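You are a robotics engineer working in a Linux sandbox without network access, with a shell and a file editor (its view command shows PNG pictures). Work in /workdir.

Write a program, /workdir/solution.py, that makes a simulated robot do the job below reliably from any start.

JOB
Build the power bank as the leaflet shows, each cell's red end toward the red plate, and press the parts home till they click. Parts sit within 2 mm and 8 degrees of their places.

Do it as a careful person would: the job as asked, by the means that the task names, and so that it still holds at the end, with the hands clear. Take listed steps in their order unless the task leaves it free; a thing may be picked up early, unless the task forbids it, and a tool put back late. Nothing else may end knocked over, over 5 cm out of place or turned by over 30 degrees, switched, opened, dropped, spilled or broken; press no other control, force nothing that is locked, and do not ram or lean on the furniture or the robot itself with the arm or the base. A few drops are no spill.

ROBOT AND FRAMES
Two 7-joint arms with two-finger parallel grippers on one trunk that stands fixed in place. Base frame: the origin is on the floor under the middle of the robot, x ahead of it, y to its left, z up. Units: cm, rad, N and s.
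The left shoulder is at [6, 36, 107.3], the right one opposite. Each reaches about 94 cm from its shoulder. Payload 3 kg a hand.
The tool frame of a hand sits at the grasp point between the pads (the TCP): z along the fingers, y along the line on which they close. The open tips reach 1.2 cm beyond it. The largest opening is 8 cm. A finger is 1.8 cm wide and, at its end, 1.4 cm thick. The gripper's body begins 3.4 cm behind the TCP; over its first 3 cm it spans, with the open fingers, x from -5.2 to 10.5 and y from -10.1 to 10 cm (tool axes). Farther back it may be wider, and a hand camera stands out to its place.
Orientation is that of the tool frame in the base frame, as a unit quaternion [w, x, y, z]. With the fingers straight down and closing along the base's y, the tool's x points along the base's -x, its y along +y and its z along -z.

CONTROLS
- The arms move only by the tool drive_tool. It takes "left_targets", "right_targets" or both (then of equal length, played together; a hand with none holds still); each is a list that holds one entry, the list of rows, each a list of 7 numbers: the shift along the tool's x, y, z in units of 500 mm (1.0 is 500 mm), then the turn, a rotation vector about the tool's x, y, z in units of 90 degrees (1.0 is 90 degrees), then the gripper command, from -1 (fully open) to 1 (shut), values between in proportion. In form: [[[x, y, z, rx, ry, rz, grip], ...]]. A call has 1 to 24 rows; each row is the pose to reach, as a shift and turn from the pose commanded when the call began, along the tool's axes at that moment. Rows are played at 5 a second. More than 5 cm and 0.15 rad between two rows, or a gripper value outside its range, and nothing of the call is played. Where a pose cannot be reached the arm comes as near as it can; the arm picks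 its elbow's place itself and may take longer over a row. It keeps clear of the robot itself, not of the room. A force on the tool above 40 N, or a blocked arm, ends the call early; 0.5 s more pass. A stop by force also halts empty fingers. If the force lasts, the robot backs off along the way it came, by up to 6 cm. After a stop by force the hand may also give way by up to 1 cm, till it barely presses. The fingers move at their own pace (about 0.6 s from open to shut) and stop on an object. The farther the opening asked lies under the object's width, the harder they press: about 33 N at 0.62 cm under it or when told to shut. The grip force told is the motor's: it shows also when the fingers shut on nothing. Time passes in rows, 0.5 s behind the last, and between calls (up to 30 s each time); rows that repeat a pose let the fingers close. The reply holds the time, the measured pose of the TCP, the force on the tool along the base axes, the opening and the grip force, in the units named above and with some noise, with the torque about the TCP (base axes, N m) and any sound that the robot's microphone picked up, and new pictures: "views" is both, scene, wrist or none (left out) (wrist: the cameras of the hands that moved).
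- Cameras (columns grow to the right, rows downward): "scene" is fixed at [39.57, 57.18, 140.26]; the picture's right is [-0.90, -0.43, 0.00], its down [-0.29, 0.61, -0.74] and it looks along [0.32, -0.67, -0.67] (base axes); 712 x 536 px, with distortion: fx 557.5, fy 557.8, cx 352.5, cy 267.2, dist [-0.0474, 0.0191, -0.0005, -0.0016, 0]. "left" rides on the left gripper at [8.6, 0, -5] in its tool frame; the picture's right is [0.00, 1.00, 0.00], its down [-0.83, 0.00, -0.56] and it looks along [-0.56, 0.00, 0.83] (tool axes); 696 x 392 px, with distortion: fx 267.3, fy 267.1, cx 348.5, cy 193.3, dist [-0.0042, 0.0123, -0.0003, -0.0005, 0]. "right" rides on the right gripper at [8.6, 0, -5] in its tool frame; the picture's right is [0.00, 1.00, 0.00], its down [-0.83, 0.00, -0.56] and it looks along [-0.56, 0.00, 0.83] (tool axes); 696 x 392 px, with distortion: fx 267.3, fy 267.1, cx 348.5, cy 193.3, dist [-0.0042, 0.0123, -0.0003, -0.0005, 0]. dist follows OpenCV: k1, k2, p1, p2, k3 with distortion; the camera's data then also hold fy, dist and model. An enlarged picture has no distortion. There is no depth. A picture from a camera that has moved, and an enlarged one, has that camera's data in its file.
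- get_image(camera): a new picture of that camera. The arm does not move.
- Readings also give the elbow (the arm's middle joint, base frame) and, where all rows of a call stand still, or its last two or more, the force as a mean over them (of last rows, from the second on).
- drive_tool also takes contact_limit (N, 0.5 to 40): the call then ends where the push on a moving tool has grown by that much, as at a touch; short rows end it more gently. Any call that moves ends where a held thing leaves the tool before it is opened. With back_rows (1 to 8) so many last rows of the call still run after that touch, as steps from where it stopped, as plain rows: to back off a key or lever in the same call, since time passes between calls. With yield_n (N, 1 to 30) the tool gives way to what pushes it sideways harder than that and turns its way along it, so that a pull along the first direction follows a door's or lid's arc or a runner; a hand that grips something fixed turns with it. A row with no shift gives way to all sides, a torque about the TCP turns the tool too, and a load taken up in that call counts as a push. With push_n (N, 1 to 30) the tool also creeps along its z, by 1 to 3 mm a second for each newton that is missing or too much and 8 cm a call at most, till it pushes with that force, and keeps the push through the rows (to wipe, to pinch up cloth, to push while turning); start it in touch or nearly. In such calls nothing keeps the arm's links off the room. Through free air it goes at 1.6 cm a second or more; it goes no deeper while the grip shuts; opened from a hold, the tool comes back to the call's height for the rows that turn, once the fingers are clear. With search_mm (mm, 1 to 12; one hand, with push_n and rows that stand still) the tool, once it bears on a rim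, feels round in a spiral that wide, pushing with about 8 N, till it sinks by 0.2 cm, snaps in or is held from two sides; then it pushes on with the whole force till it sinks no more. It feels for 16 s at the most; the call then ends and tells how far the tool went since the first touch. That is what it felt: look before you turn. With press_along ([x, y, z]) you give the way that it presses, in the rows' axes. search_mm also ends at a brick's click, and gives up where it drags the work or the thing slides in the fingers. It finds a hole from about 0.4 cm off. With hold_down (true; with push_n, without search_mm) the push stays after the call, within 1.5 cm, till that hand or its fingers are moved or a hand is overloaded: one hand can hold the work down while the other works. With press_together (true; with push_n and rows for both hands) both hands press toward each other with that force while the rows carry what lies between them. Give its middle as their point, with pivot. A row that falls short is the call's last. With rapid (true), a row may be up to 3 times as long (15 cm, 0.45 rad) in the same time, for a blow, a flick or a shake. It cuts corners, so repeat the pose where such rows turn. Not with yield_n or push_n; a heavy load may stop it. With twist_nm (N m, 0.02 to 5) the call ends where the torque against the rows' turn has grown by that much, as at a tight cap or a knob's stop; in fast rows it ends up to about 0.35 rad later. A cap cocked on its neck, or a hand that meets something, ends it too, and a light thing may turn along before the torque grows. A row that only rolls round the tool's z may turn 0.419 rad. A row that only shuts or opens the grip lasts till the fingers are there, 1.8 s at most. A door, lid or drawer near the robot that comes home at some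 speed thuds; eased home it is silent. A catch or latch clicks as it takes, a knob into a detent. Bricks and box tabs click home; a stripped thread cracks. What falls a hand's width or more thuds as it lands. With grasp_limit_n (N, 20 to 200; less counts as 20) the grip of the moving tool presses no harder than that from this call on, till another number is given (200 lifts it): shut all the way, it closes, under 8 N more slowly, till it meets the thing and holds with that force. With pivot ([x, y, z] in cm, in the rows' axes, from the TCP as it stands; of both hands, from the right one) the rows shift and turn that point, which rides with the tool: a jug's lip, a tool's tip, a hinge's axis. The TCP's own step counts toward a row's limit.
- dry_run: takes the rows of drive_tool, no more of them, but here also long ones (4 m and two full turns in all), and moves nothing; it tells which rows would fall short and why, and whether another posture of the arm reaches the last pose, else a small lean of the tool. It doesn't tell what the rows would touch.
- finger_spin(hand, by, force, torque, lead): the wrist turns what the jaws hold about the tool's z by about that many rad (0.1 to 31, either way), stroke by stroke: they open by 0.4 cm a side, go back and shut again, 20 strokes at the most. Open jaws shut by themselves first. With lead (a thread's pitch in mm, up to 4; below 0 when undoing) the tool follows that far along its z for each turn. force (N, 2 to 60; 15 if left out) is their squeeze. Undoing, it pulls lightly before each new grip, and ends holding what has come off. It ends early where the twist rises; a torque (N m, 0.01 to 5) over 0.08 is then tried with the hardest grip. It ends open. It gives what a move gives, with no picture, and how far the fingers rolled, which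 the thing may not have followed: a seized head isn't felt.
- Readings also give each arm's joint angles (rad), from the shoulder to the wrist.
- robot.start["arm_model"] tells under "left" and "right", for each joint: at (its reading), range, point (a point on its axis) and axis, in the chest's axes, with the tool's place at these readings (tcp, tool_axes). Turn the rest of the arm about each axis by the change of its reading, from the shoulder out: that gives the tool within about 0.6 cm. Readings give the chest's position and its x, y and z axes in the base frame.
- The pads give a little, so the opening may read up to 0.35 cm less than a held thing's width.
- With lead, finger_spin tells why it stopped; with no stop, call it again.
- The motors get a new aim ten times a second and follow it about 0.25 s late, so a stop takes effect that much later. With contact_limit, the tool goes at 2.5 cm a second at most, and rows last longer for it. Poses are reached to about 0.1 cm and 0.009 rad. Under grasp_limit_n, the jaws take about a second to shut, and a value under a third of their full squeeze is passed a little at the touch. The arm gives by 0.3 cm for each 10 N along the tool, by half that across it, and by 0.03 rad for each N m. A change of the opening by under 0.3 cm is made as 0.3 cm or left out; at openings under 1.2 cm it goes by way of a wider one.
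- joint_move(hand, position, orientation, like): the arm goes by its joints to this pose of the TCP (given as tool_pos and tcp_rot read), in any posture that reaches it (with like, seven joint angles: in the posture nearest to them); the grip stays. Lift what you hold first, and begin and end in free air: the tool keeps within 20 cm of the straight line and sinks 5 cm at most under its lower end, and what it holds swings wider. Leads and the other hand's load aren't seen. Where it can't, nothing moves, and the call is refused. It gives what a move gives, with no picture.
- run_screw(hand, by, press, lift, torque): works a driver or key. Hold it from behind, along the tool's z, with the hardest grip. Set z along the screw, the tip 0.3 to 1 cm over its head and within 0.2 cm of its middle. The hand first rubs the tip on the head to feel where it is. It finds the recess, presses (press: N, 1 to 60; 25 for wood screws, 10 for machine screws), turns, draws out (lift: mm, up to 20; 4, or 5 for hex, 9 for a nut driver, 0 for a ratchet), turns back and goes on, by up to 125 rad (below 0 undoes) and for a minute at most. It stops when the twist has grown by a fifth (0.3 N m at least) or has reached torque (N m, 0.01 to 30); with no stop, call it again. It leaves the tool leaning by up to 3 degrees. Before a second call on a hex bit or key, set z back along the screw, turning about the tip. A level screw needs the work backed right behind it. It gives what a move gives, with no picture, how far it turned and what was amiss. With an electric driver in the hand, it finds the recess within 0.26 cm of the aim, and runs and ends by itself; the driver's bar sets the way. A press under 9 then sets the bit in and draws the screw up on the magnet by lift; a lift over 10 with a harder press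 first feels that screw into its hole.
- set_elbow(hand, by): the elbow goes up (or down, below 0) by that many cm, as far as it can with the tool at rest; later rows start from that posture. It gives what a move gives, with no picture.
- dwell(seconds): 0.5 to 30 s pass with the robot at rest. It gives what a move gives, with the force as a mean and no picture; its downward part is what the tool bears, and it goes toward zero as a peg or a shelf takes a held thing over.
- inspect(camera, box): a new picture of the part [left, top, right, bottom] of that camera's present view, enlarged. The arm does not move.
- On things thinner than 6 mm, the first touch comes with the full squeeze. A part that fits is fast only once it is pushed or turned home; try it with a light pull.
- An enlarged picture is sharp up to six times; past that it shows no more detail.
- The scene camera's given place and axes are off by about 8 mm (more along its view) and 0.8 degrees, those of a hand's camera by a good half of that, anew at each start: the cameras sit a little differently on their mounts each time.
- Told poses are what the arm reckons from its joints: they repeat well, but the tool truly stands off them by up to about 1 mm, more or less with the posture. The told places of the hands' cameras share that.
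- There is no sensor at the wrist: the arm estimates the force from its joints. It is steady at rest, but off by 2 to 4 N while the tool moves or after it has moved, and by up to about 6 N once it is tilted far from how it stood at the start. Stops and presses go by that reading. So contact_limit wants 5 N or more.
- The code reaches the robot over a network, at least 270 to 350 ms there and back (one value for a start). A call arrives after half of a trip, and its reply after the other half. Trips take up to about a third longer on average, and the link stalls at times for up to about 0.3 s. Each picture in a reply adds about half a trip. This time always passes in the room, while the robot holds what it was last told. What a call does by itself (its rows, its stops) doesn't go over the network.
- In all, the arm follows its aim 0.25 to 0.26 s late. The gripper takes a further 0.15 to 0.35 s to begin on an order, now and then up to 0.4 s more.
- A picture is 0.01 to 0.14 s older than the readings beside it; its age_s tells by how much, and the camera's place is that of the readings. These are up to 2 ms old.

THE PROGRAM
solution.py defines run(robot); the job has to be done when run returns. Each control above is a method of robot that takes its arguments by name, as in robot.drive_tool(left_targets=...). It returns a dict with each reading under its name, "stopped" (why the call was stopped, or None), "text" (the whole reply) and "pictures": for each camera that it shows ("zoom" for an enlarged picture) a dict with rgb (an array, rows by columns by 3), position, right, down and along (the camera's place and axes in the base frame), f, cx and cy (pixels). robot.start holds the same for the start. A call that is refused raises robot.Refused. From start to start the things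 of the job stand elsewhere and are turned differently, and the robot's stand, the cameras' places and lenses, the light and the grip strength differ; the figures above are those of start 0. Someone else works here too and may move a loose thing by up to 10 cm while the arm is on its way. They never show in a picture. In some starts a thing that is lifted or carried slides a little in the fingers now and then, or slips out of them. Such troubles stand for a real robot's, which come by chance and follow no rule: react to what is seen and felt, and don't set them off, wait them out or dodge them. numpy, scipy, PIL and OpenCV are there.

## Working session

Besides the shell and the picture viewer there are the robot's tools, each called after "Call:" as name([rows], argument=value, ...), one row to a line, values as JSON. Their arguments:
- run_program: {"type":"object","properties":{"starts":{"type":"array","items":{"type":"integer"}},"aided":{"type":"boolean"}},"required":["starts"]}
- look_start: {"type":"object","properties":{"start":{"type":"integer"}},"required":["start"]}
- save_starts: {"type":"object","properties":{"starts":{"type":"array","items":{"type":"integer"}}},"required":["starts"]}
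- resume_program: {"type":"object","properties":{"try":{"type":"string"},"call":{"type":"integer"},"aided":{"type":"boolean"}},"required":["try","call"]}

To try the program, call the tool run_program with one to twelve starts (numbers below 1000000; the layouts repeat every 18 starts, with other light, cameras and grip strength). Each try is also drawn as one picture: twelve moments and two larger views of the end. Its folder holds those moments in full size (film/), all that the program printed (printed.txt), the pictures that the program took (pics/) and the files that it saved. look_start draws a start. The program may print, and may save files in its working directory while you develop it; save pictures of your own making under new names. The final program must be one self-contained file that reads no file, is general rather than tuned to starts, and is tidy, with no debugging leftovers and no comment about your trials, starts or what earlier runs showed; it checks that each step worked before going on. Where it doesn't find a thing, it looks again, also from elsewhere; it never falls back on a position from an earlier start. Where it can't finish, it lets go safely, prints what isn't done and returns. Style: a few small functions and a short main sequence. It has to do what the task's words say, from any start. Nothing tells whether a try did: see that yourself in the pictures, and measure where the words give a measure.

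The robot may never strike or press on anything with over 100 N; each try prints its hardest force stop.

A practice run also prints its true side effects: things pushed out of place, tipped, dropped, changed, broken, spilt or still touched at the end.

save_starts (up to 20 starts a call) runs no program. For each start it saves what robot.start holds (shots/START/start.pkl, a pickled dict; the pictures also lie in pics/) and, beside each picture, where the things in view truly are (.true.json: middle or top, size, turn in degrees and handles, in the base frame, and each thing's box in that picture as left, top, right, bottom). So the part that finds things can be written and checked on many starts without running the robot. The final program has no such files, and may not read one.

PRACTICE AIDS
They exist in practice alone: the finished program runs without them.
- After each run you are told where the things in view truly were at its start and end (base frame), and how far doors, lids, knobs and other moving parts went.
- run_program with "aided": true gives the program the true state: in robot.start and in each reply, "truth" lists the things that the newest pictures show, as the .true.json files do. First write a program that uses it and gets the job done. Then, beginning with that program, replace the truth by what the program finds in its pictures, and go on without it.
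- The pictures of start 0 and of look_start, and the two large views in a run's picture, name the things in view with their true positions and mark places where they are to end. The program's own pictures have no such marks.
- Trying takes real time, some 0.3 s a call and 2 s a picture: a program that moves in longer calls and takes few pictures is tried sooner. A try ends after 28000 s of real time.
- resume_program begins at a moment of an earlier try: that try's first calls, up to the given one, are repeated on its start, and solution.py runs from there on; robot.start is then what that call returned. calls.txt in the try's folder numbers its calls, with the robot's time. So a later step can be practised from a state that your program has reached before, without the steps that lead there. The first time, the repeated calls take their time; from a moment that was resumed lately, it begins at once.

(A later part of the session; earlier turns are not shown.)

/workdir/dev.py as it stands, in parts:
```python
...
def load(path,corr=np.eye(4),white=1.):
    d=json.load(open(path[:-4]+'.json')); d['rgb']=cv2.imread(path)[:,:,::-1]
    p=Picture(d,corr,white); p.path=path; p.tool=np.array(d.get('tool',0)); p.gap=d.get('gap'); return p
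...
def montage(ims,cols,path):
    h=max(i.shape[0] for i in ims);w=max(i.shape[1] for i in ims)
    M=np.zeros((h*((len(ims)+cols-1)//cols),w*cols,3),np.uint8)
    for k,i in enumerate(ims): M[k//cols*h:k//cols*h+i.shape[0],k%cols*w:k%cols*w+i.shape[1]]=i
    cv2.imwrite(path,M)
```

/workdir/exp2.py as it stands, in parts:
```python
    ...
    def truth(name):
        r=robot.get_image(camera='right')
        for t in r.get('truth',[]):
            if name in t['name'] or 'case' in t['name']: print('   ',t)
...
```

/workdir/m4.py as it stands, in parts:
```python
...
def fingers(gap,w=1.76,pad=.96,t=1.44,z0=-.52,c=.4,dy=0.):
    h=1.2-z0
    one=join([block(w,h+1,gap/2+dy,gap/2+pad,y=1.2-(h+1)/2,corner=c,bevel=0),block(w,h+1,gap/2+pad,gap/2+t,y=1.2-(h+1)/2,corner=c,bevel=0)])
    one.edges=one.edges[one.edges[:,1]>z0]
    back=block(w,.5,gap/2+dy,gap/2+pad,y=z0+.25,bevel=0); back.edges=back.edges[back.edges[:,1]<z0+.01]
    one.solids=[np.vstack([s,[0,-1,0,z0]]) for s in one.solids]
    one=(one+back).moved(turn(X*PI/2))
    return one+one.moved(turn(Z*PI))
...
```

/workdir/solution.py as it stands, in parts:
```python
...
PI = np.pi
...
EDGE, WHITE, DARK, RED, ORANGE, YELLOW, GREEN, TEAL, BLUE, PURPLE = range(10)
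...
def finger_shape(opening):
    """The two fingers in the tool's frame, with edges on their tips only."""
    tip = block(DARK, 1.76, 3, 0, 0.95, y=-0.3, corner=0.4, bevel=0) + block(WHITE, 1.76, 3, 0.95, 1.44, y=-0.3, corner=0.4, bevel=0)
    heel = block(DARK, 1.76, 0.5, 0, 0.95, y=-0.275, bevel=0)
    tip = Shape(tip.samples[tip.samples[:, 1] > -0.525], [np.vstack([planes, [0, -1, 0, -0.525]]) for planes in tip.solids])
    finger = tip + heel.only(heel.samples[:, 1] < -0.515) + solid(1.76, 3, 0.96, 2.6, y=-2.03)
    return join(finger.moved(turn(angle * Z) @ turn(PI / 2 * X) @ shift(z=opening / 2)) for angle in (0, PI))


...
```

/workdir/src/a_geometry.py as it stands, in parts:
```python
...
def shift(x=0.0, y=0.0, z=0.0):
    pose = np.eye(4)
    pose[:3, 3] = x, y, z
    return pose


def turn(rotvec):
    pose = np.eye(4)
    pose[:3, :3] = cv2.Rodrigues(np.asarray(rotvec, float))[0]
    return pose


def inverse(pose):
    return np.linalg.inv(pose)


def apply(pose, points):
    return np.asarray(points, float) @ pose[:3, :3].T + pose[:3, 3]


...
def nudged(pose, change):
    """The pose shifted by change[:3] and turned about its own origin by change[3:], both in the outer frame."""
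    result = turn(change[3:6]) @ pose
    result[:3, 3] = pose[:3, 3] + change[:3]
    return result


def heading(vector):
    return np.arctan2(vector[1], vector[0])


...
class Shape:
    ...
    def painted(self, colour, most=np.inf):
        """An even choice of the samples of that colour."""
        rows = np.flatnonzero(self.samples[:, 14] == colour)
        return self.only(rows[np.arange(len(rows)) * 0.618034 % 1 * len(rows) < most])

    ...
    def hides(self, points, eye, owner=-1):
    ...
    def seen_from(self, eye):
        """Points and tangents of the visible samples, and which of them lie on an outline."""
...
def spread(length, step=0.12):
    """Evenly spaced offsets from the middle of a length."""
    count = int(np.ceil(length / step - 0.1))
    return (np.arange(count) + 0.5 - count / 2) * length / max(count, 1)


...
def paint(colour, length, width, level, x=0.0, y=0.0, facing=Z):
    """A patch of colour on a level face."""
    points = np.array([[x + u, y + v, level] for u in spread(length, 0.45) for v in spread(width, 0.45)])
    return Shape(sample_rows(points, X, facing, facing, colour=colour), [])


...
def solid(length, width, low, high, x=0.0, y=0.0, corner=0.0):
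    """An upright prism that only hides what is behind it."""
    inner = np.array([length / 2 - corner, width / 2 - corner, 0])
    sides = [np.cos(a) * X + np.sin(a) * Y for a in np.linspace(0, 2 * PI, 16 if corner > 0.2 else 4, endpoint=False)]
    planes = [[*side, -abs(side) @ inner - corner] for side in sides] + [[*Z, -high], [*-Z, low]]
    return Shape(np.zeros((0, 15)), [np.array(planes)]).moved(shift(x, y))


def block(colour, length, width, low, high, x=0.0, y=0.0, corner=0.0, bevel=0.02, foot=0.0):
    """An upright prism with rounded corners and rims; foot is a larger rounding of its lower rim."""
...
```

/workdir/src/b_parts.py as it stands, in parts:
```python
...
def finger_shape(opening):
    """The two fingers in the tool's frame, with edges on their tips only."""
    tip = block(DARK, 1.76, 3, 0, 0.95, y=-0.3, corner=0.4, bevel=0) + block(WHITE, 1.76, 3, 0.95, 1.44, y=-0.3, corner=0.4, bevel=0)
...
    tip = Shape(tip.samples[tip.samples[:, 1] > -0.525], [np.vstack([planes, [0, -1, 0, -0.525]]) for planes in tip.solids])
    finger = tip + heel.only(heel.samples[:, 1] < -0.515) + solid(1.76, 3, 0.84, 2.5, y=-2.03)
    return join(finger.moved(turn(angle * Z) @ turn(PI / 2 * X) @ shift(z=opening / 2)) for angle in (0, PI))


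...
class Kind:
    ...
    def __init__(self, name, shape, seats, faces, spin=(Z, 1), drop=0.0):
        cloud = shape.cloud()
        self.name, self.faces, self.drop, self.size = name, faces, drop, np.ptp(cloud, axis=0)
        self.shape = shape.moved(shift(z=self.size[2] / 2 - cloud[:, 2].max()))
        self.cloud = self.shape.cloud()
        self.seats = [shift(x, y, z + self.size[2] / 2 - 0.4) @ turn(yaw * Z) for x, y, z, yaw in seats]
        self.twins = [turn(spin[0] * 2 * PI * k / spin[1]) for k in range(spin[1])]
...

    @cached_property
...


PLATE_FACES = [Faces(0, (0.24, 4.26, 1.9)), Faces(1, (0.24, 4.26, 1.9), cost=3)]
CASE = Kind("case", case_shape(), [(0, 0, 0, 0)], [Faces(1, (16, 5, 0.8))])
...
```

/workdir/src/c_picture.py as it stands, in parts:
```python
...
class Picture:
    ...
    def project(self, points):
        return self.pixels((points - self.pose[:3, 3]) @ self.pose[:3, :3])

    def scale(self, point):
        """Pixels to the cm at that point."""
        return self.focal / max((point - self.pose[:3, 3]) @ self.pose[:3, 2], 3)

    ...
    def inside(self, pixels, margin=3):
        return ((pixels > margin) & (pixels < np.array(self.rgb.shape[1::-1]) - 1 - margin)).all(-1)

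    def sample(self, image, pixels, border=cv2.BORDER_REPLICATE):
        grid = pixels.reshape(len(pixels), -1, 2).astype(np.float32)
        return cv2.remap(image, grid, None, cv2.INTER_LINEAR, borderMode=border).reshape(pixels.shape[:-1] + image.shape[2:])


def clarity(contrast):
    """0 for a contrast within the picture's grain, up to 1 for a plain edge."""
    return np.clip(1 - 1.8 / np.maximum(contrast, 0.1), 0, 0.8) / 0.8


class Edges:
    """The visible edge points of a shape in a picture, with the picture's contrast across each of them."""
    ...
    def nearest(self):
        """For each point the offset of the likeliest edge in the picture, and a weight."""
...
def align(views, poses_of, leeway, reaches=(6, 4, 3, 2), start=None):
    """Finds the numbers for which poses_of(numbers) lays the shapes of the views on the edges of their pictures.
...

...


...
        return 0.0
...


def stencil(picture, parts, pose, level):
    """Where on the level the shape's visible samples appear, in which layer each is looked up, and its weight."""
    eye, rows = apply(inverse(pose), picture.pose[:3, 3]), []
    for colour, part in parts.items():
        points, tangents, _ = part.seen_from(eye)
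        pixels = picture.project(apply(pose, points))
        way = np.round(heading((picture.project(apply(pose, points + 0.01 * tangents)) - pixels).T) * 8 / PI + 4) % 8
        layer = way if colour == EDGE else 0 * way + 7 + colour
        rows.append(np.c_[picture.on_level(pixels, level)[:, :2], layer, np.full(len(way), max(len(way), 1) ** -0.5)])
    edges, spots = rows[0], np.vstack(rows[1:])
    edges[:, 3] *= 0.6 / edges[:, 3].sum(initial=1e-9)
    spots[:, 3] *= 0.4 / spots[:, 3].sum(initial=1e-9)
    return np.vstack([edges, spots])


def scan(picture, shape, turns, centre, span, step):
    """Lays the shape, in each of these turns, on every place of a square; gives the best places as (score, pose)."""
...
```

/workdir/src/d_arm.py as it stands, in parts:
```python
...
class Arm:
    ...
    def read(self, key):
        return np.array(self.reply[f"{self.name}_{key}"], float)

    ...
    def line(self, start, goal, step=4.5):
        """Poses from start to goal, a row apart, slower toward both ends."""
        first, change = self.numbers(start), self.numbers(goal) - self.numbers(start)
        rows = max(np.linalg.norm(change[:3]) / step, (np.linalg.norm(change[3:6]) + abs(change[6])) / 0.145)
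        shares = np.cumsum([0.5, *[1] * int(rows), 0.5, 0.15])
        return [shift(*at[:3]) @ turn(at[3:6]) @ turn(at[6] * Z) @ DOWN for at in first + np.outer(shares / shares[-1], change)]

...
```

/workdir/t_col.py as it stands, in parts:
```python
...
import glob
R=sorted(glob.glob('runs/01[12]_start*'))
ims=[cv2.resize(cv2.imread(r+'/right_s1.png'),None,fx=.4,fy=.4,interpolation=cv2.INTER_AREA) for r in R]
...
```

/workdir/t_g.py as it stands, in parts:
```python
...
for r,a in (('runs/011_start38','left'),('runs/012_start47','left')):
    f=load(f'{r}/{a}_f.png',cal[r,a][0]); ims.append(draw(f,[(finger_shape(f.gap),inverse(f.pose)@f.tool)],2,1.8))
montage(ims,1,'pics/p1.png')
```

View /workdir/pics/p1.png

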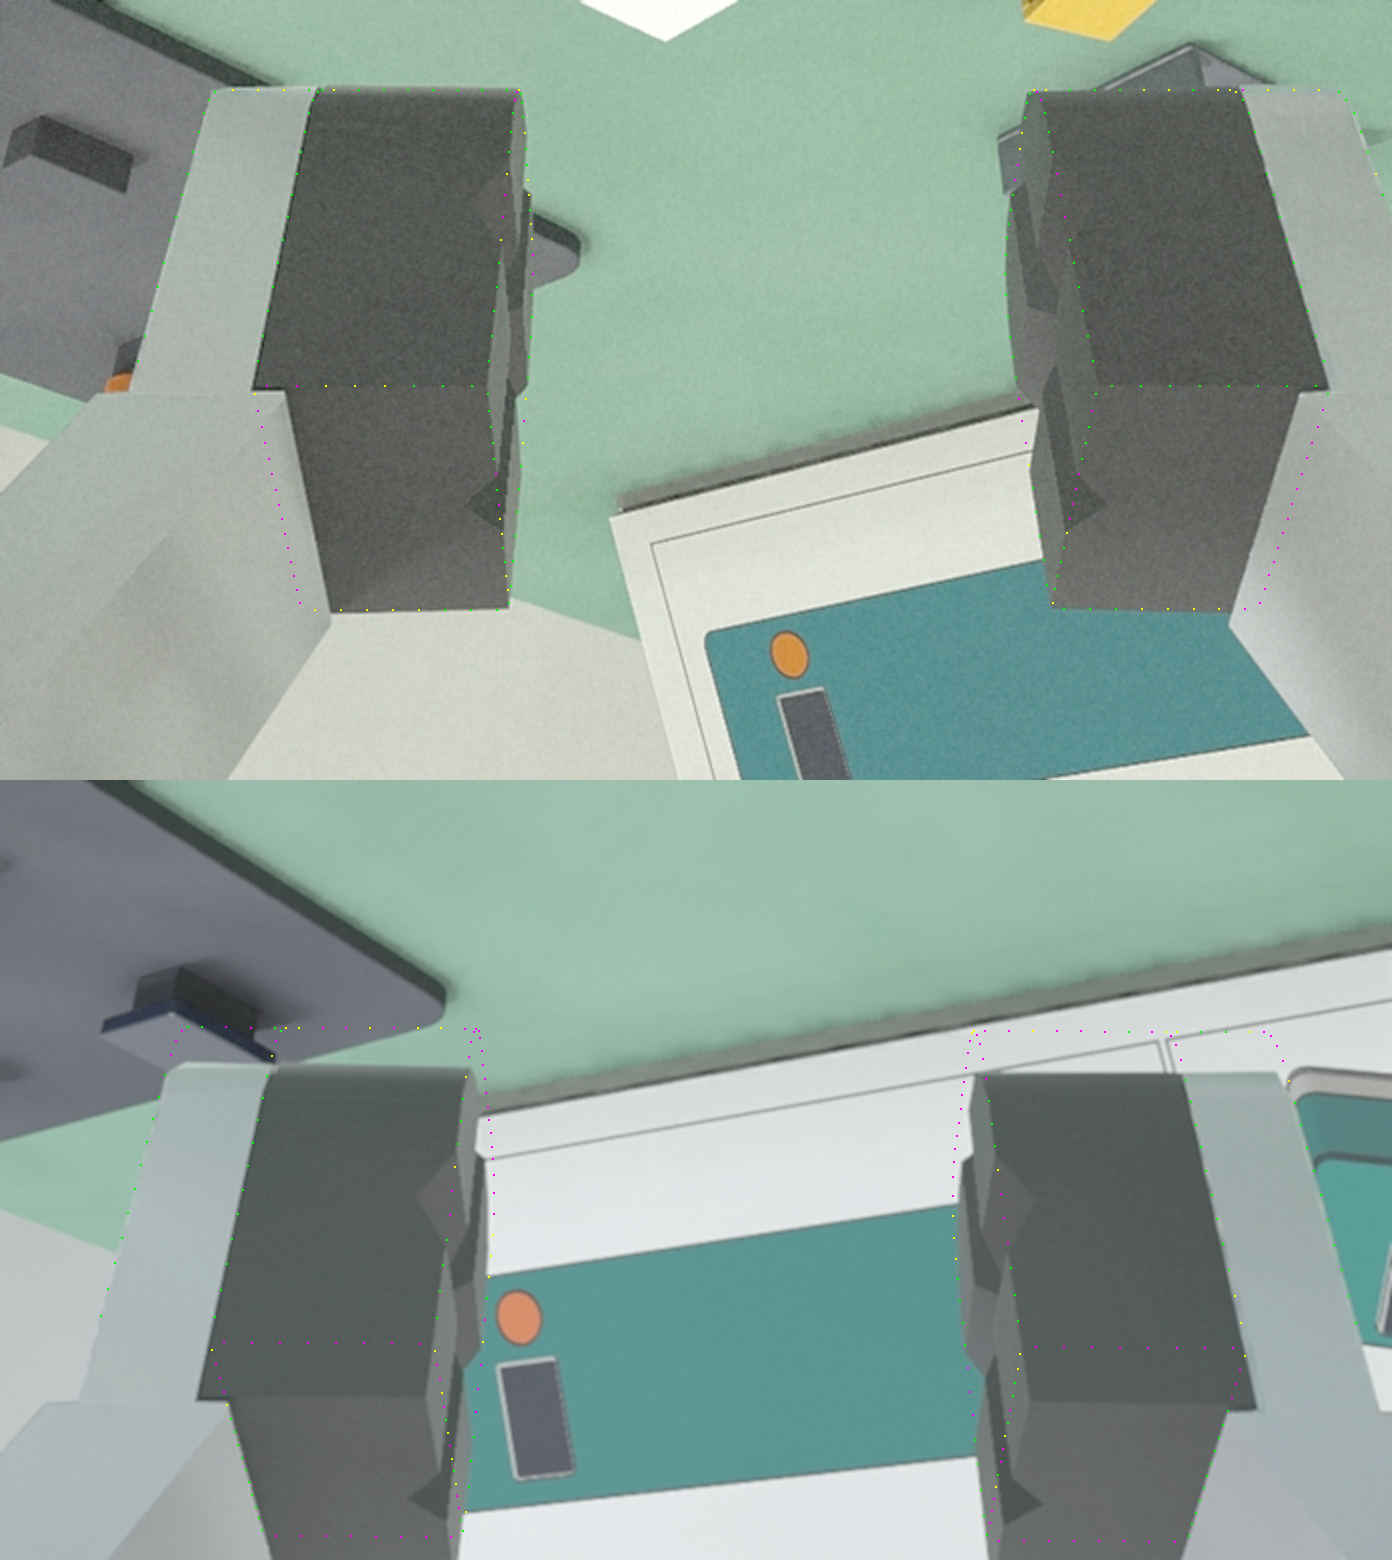

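```bash
cd /workdir && python3 - <<'EOF'
s=open('src/b_parts.py').read()
s=s.replace("heel = block(DARK, 1.76, 0.5, 0, 0.95, y=-0.275, bevel=0)","heel = block(DARK, 1.76, 0.5, 0, 0.83, y=-0.275, bevel=0)").replace("solid(1.76, 3, 0.96, 2.6, y=-2.03)","solid(1.76, 3, 0.84, 2.5, y=-2.03)")
s=s.replace('''for k in range(spin[1])]

''','''for k in range(spin[1])]
        self.radius = np.linalg.norm(self.size) / 2

    @cached_property
    def rests(self):
        """All the ways it can lie on a level, upright ones first, as poses over the origin."""
        found, count = [], 12 * int(1 + np.sqrt(self.radius) * 2.2)
        for tip in [turn(angle * axis) for angle, axis in ((0, X), (PI / 2, X), (-PI / 2, X), (PI / 2, Y), (-PI / 2, Y), (PI, X))]:
            height = abs(tip[2, :3]) @ self.size
            for yaw in np.arange(count if height < 2.3 and (tip[2, 2] > 0.5 or self.radius < 5) else 0) * 2 * PI / count:
                pose = shift(z=height / 2) @ turn(yaw * Z) @ tip
                if not found or min(np.abs(np.array(found) - pose @ twin).max((1, 2)).min() for twin in self.twins) > 0.01:
                    found.append(pose)
        return found

''',1)
open('src/b_parts.py','w').write(s)
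s=open('src/c_picture.py').read()
s=s.replace('''def stencil(''','''def refine(pictures, shape, pose, leeway, reach=0.3, covers=None):
    """The pose near the given one at which the shape fits the pictures; reach is how far off it may be."""
    most = np.clip(reach * pictures[-1].scale(pose[:3, 3]), 3, 40)
    reaches = np.geomspace(most, 2, 2 + int(2 * np.log(most))).round()
    views = list(zip(pictures, itertools.repeat(shape), covers or itertools.repeat(None)))
    return nudged(pose, align(views, lambda change: [inverse(each.pose) @ nudged(pose, change) for each in pictures], leeway, reaches))


def rate(picture, shape, pose, cover=None):
    """From 0 to 1, how well the picture shows the shape's edges and colours at that pose."""
    in_camera = inverse(picture.pose) @ pose
    edges, shares, weights = Edges(picture, shape, in_camera, 2, cover, most=400), [0.5], [1e-6]
    if len(edges.points) < 10:
        return 0.0
    for colour in shape.colours():
        points = apply(in_camera, shape.painted(colour, 150).seen_from(inverse(in_camera)[:3, 3])[0])
        pixels = picture.pixels(points if cover is None else points[~cover.hides(points, np.zeros(3))])
        if picture.inside(pixels).any():
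            shares.append(picture.sample(picture.colours[colour], pixels[picture.inside(pixels)]).mean())
            weights.append(np.sqrt(picture.inside(pixels).sum()))
    offsets, weight = edges.nearest()
    support = (weight > 0) * clarity(edges.contrast[:, 2:5].max(1)) ** 0.5 * np.exp(-(offsets / 1.8) ** 2)
    return np.average(support, weights=1 + edges.outline) * np.average(shares, weights=weights)


def stencil(''',1)
open('src/c_picture.py','w').write(s)
EOF
cat > src/e_sight.py <<'EOF'


# ---------------------------------------------------------------- finding things

PLAN = np.stack(np.meshgrid(np.arange(22, 98, 0.25), np.arange(-56, 60, 0.25), 0.0, indexing="ij"), -1)[:, :, 0]
LOOSE = (0.5, 0.5, 0.4, 0.03, 0.03, 0.2)


@dataclass(eq=False)
class Thing:
    kind: Kind
    pose: np.ndarray
    score: float = 1.0

    @property
    def place(self):
        return self.pose[:3, 3]


def identify(pictures, kind, shape, foot, span, covers=None):
    """The best match of a shape that rests within span of the point foot."""
    step = 0.1 if kind.radius < 5 else 0.2
    guesses, tried, best = scan(pictures[0], shape, kind.rests, foot, span, step), [], Thing(kind, shift(*foot), 0.0)
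    for score, pose in guesses:
        if len(tried) == 5 or score < max(0.6, guesses[0][0] - 0.08):
            break
        if all(np.linalg.norm(pose[:3] - (other @ twin)[:3]) > 0.7 for other in tried for twin in kind.twins):
            tried.append(pose)
            pose = refine(pictures[:1], shape, pose, LOOSE, 2.5 * step, covers)
            pose = refine(pictures, shape, pose, LOOSE, 0.35, covers) if pictures[1:] else pose
            score = np.mean([rate(picture, shape, pose, cover) for picture, cover in zip(pictures, covers or [None])])
            best = max(best, Thing(kind, pose, score - 0.02 * (pose[2, 2] < 0.7)), key=lambda thing: thing.score)
    return best


def search(picture, kind, shape, level, area):
    """Matches of the shape wherever the picture shows its colours within the area (a mask on the plan)."""
    colours = [colour for colour in shape.colours() if colour not in (DARK, GREEN)] or [DARK]
    left = ndimage.binary_opening(area & (sum(on_plan(picture, picture.colours[colour], level + 0.6) for colour in colours) > 0),
                                  np.ones((1, 2)))
    found, span = [], 3.5 if kind.radius < 5 else 7
    while left.any():
        centre = PLAN[left][0]
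        near = PLAN[left & (abs(PLAN - centre).max(2) <= 2 * span - 2)]
        centre = np.clip((near.min(0) + near.max(0)) / 2, centre - span + 1, centre + span - 1)
        left &= abs(PLAN - centre).max(2) > span - 0.5
        found.append(identify([picture], kind, shape, centre + level * Z, span))
    return found


def on_plan(picture, mask, level):
    return picture.sample(mask.astype(np.uint8), picture.project(PLAN + level * Z), cv2.BORDER_CONSTANT) > 0


def bare_table(picture, level):
    """Where on the plan the picture shows the table's own colour."""
    tint = picture.sample(cv2.GaussianBlur(picture.rgb, (0, 0), 1.5), picture.project(PLAN + level * Z))
    tint, green = tint / (tint.sum(2, keepdims=True) + 1), on_plan(picture, picture.colours[GREEN], level)
    return green & (np.linalg.norm(tint - np.median(tint[green], 0), axis=2) < 0.035) if green.any() else green


def opened(mask, radius):
    """The parts of a mask on the plan that a disc of that radius fits into."""
    return ndimage.distance_transform_edt(ndimage.distance_transform_edt(mask) <= 4 * radius) <= 4 * radius


def leaflet_foot(bare, white):
    """The longest straight line at which white rises behind bare table: a frame on its middle, and its length."""
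    points = PLAN[np.roll(bare, 5, 0) & white & ~np.roll(white, 1, 0)]
    best = np.zeros((0, 3)), 0.0
    for angle in spread(1.4, 0.01):
        local = apply(turn(-angle * Z), points)
        on_line = abs(local[::4, None, 0] - local[:, 0]) < 0.3
        best = max(best, (local[on_line[on_line.sum(1).argmax()]], angle), key=lambda line: len(line[0]))
    local, angle = best
    local = max(np.split(local := local[np.argsort(local[:, 1])], np.flatnonzero(np.diff(local[:, 1]) > 9) + 1), key=len)
    return turn(angle * Z) @ shift(local[:, 0].mean() - 0.7, (local[0, 1] + local[-1, 1]) / 2), np.ptp(local[:, 1])


def fit_camera(fingers, tool, opening, pictures, case):
    """The camera's offset from its told pose, from a picture of the fingers and two of the case; also the case."""
    shape, upright = finger_shape(opening), shift(*-tool[:3, 3]) @ tool
    guesses = scan(fingers, shape, [shift(z=z) @ upright for z in sorted(spread(3, 0.2), key=abs)], tool[:3, 3], 1.6, 0.08)
    seen = max((refine([fingers], shape, pose, (1, 1, 1, 1e-4, 1e-4, 1e-4)) for _, pose in guesses[:5]),
               key=lambda pose: rate(fingers, shape, pose))
    offset = (inverse(fingers.told) @ tool @ inverse(seen) @ fingers.pose)[:3, 3]
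    for picture in pictures:
        picture.pose = picture.told @ shift(*offset)
    case = identify(pictures[:1], CASE, CASE.shape, case.place - 0.4 * Z, 4).pose

    def poses(numbers):
        placed = tool, nudged(case, numbers[6:]), shift(*numbers[12:]) @ nudged(case, numbers[6:])
        return [inverse(each.told @ nudged(np.eye(4), numbers)) @ pose for each, pose in zip([fingers] + pictures, placed)]

    views = [(fingers, shape, None)] + [(picture, CASE.shape, None) for picture in pictures]
    leeway = [1] * 3 + [0.01] * 3 + [1] * 3 + [1e-3, 1e-3, 0.1] + [0.03] * 3
    case = shift(*case[:3, 3]) @ turn(heading(case[:3, 0]) * Z)
    numbers = align(views, poses, leeway, (12, 10, 8, 6, 4, 3, 2, 2), np.r_[offset, np.zeros(12)])
    score = min(rate(picture, shape, picture.pose @ pose) for (picture, shape, _), pose in zip(views, poses(numbers)))
    return nudged(np.eye(4), numbers), Thing(CASE, nudged(case, numbers[6:]), score)
EOF
cat > t_cal.py <<'EOF'
from dev import *
import time,pickle
R=sorted(glob.glob('runs/01[12]_start*')); out={}; ims=[]; E=[]
for r in R:
    tr=json.load(open(r+'/truth.json')); c=[t for t in tr if 'case' in t['name']][0]
    P=[]
    for a in('left','right'):
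        t0=time.time()
        f=load(f'{r}/{a}_f.png'); Q=[load(f'{r}/{a}_c{k}.png') for k in(1,0)]
        corr,C=fit_camera(f,f.tool,f.gap,Q,Thing(CASE,shift(*c['centre'])@shift(.5,-.5,.5)))
        p=Q[0];p.pose=p.told@corr
        px=p.sample(p.rgb,p.project(apply(C.pose,paint(1,17,4,-.1).samples[:,:3]))); w=np.median(px/px.mean(1,keepdims=True),0)
        E.append([*(C.place-c['centre']),C.score,time.time()-t0])
        out[r,a]=corr,w,C.pose
        P+=[load(f'{r}/{a}_s{k}.png',corr,w) for k in(0,1)]
    z=C.place[2]-.4
    bare=np.any([bare_table(p,z) for p in P],0); white=np.any([on_plan(p,p.colours[WHITE],z) for p in P],0); dark=np.any([on_plan(p,p.colours[DARK],z+.2) for p in P],0)&~bare
    T,L=leaflet_foot(bare,white)
    im=np.zeros(bare.shape+(3,),np.uint8); im[white]=200; im[bare]=(0,140,0); im[opened(dark,3.5)]=(160,60,60)
    q=((apply(T,[[0,-L/2,0],[0,L/2,0]])-PLAN[0,0])*4)[:,1::-1].astype(int); cv2.line(im,tuple(q[0]),tuple(q[1]),(0,0,255),1)
    cv2.putText(im,f'{r[-2:]} {L:.0f}',(5,20),0,.7,(0,255,255),2); ims.append(im)
print(np.percentile(E,[0,10,50,90,100],axis=0))
pickle.dump(out,open('cal.pkl','wb')); montage(ims,4,'pics/p1.png')
EOF
python3 t_cal.py
```

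```text
[[-0.159 -0.071 -0.079  0.499  0.594]
 [-0.108 -0.052 -0.05   0.651  0.618]
 [-0.046 -0.007  0.016  0.766  0.637]
 [ 0.005  0.119  0.079  0.797  0.695]
 [ 0.076  0.333  0.173  0.818  0.776]]
```

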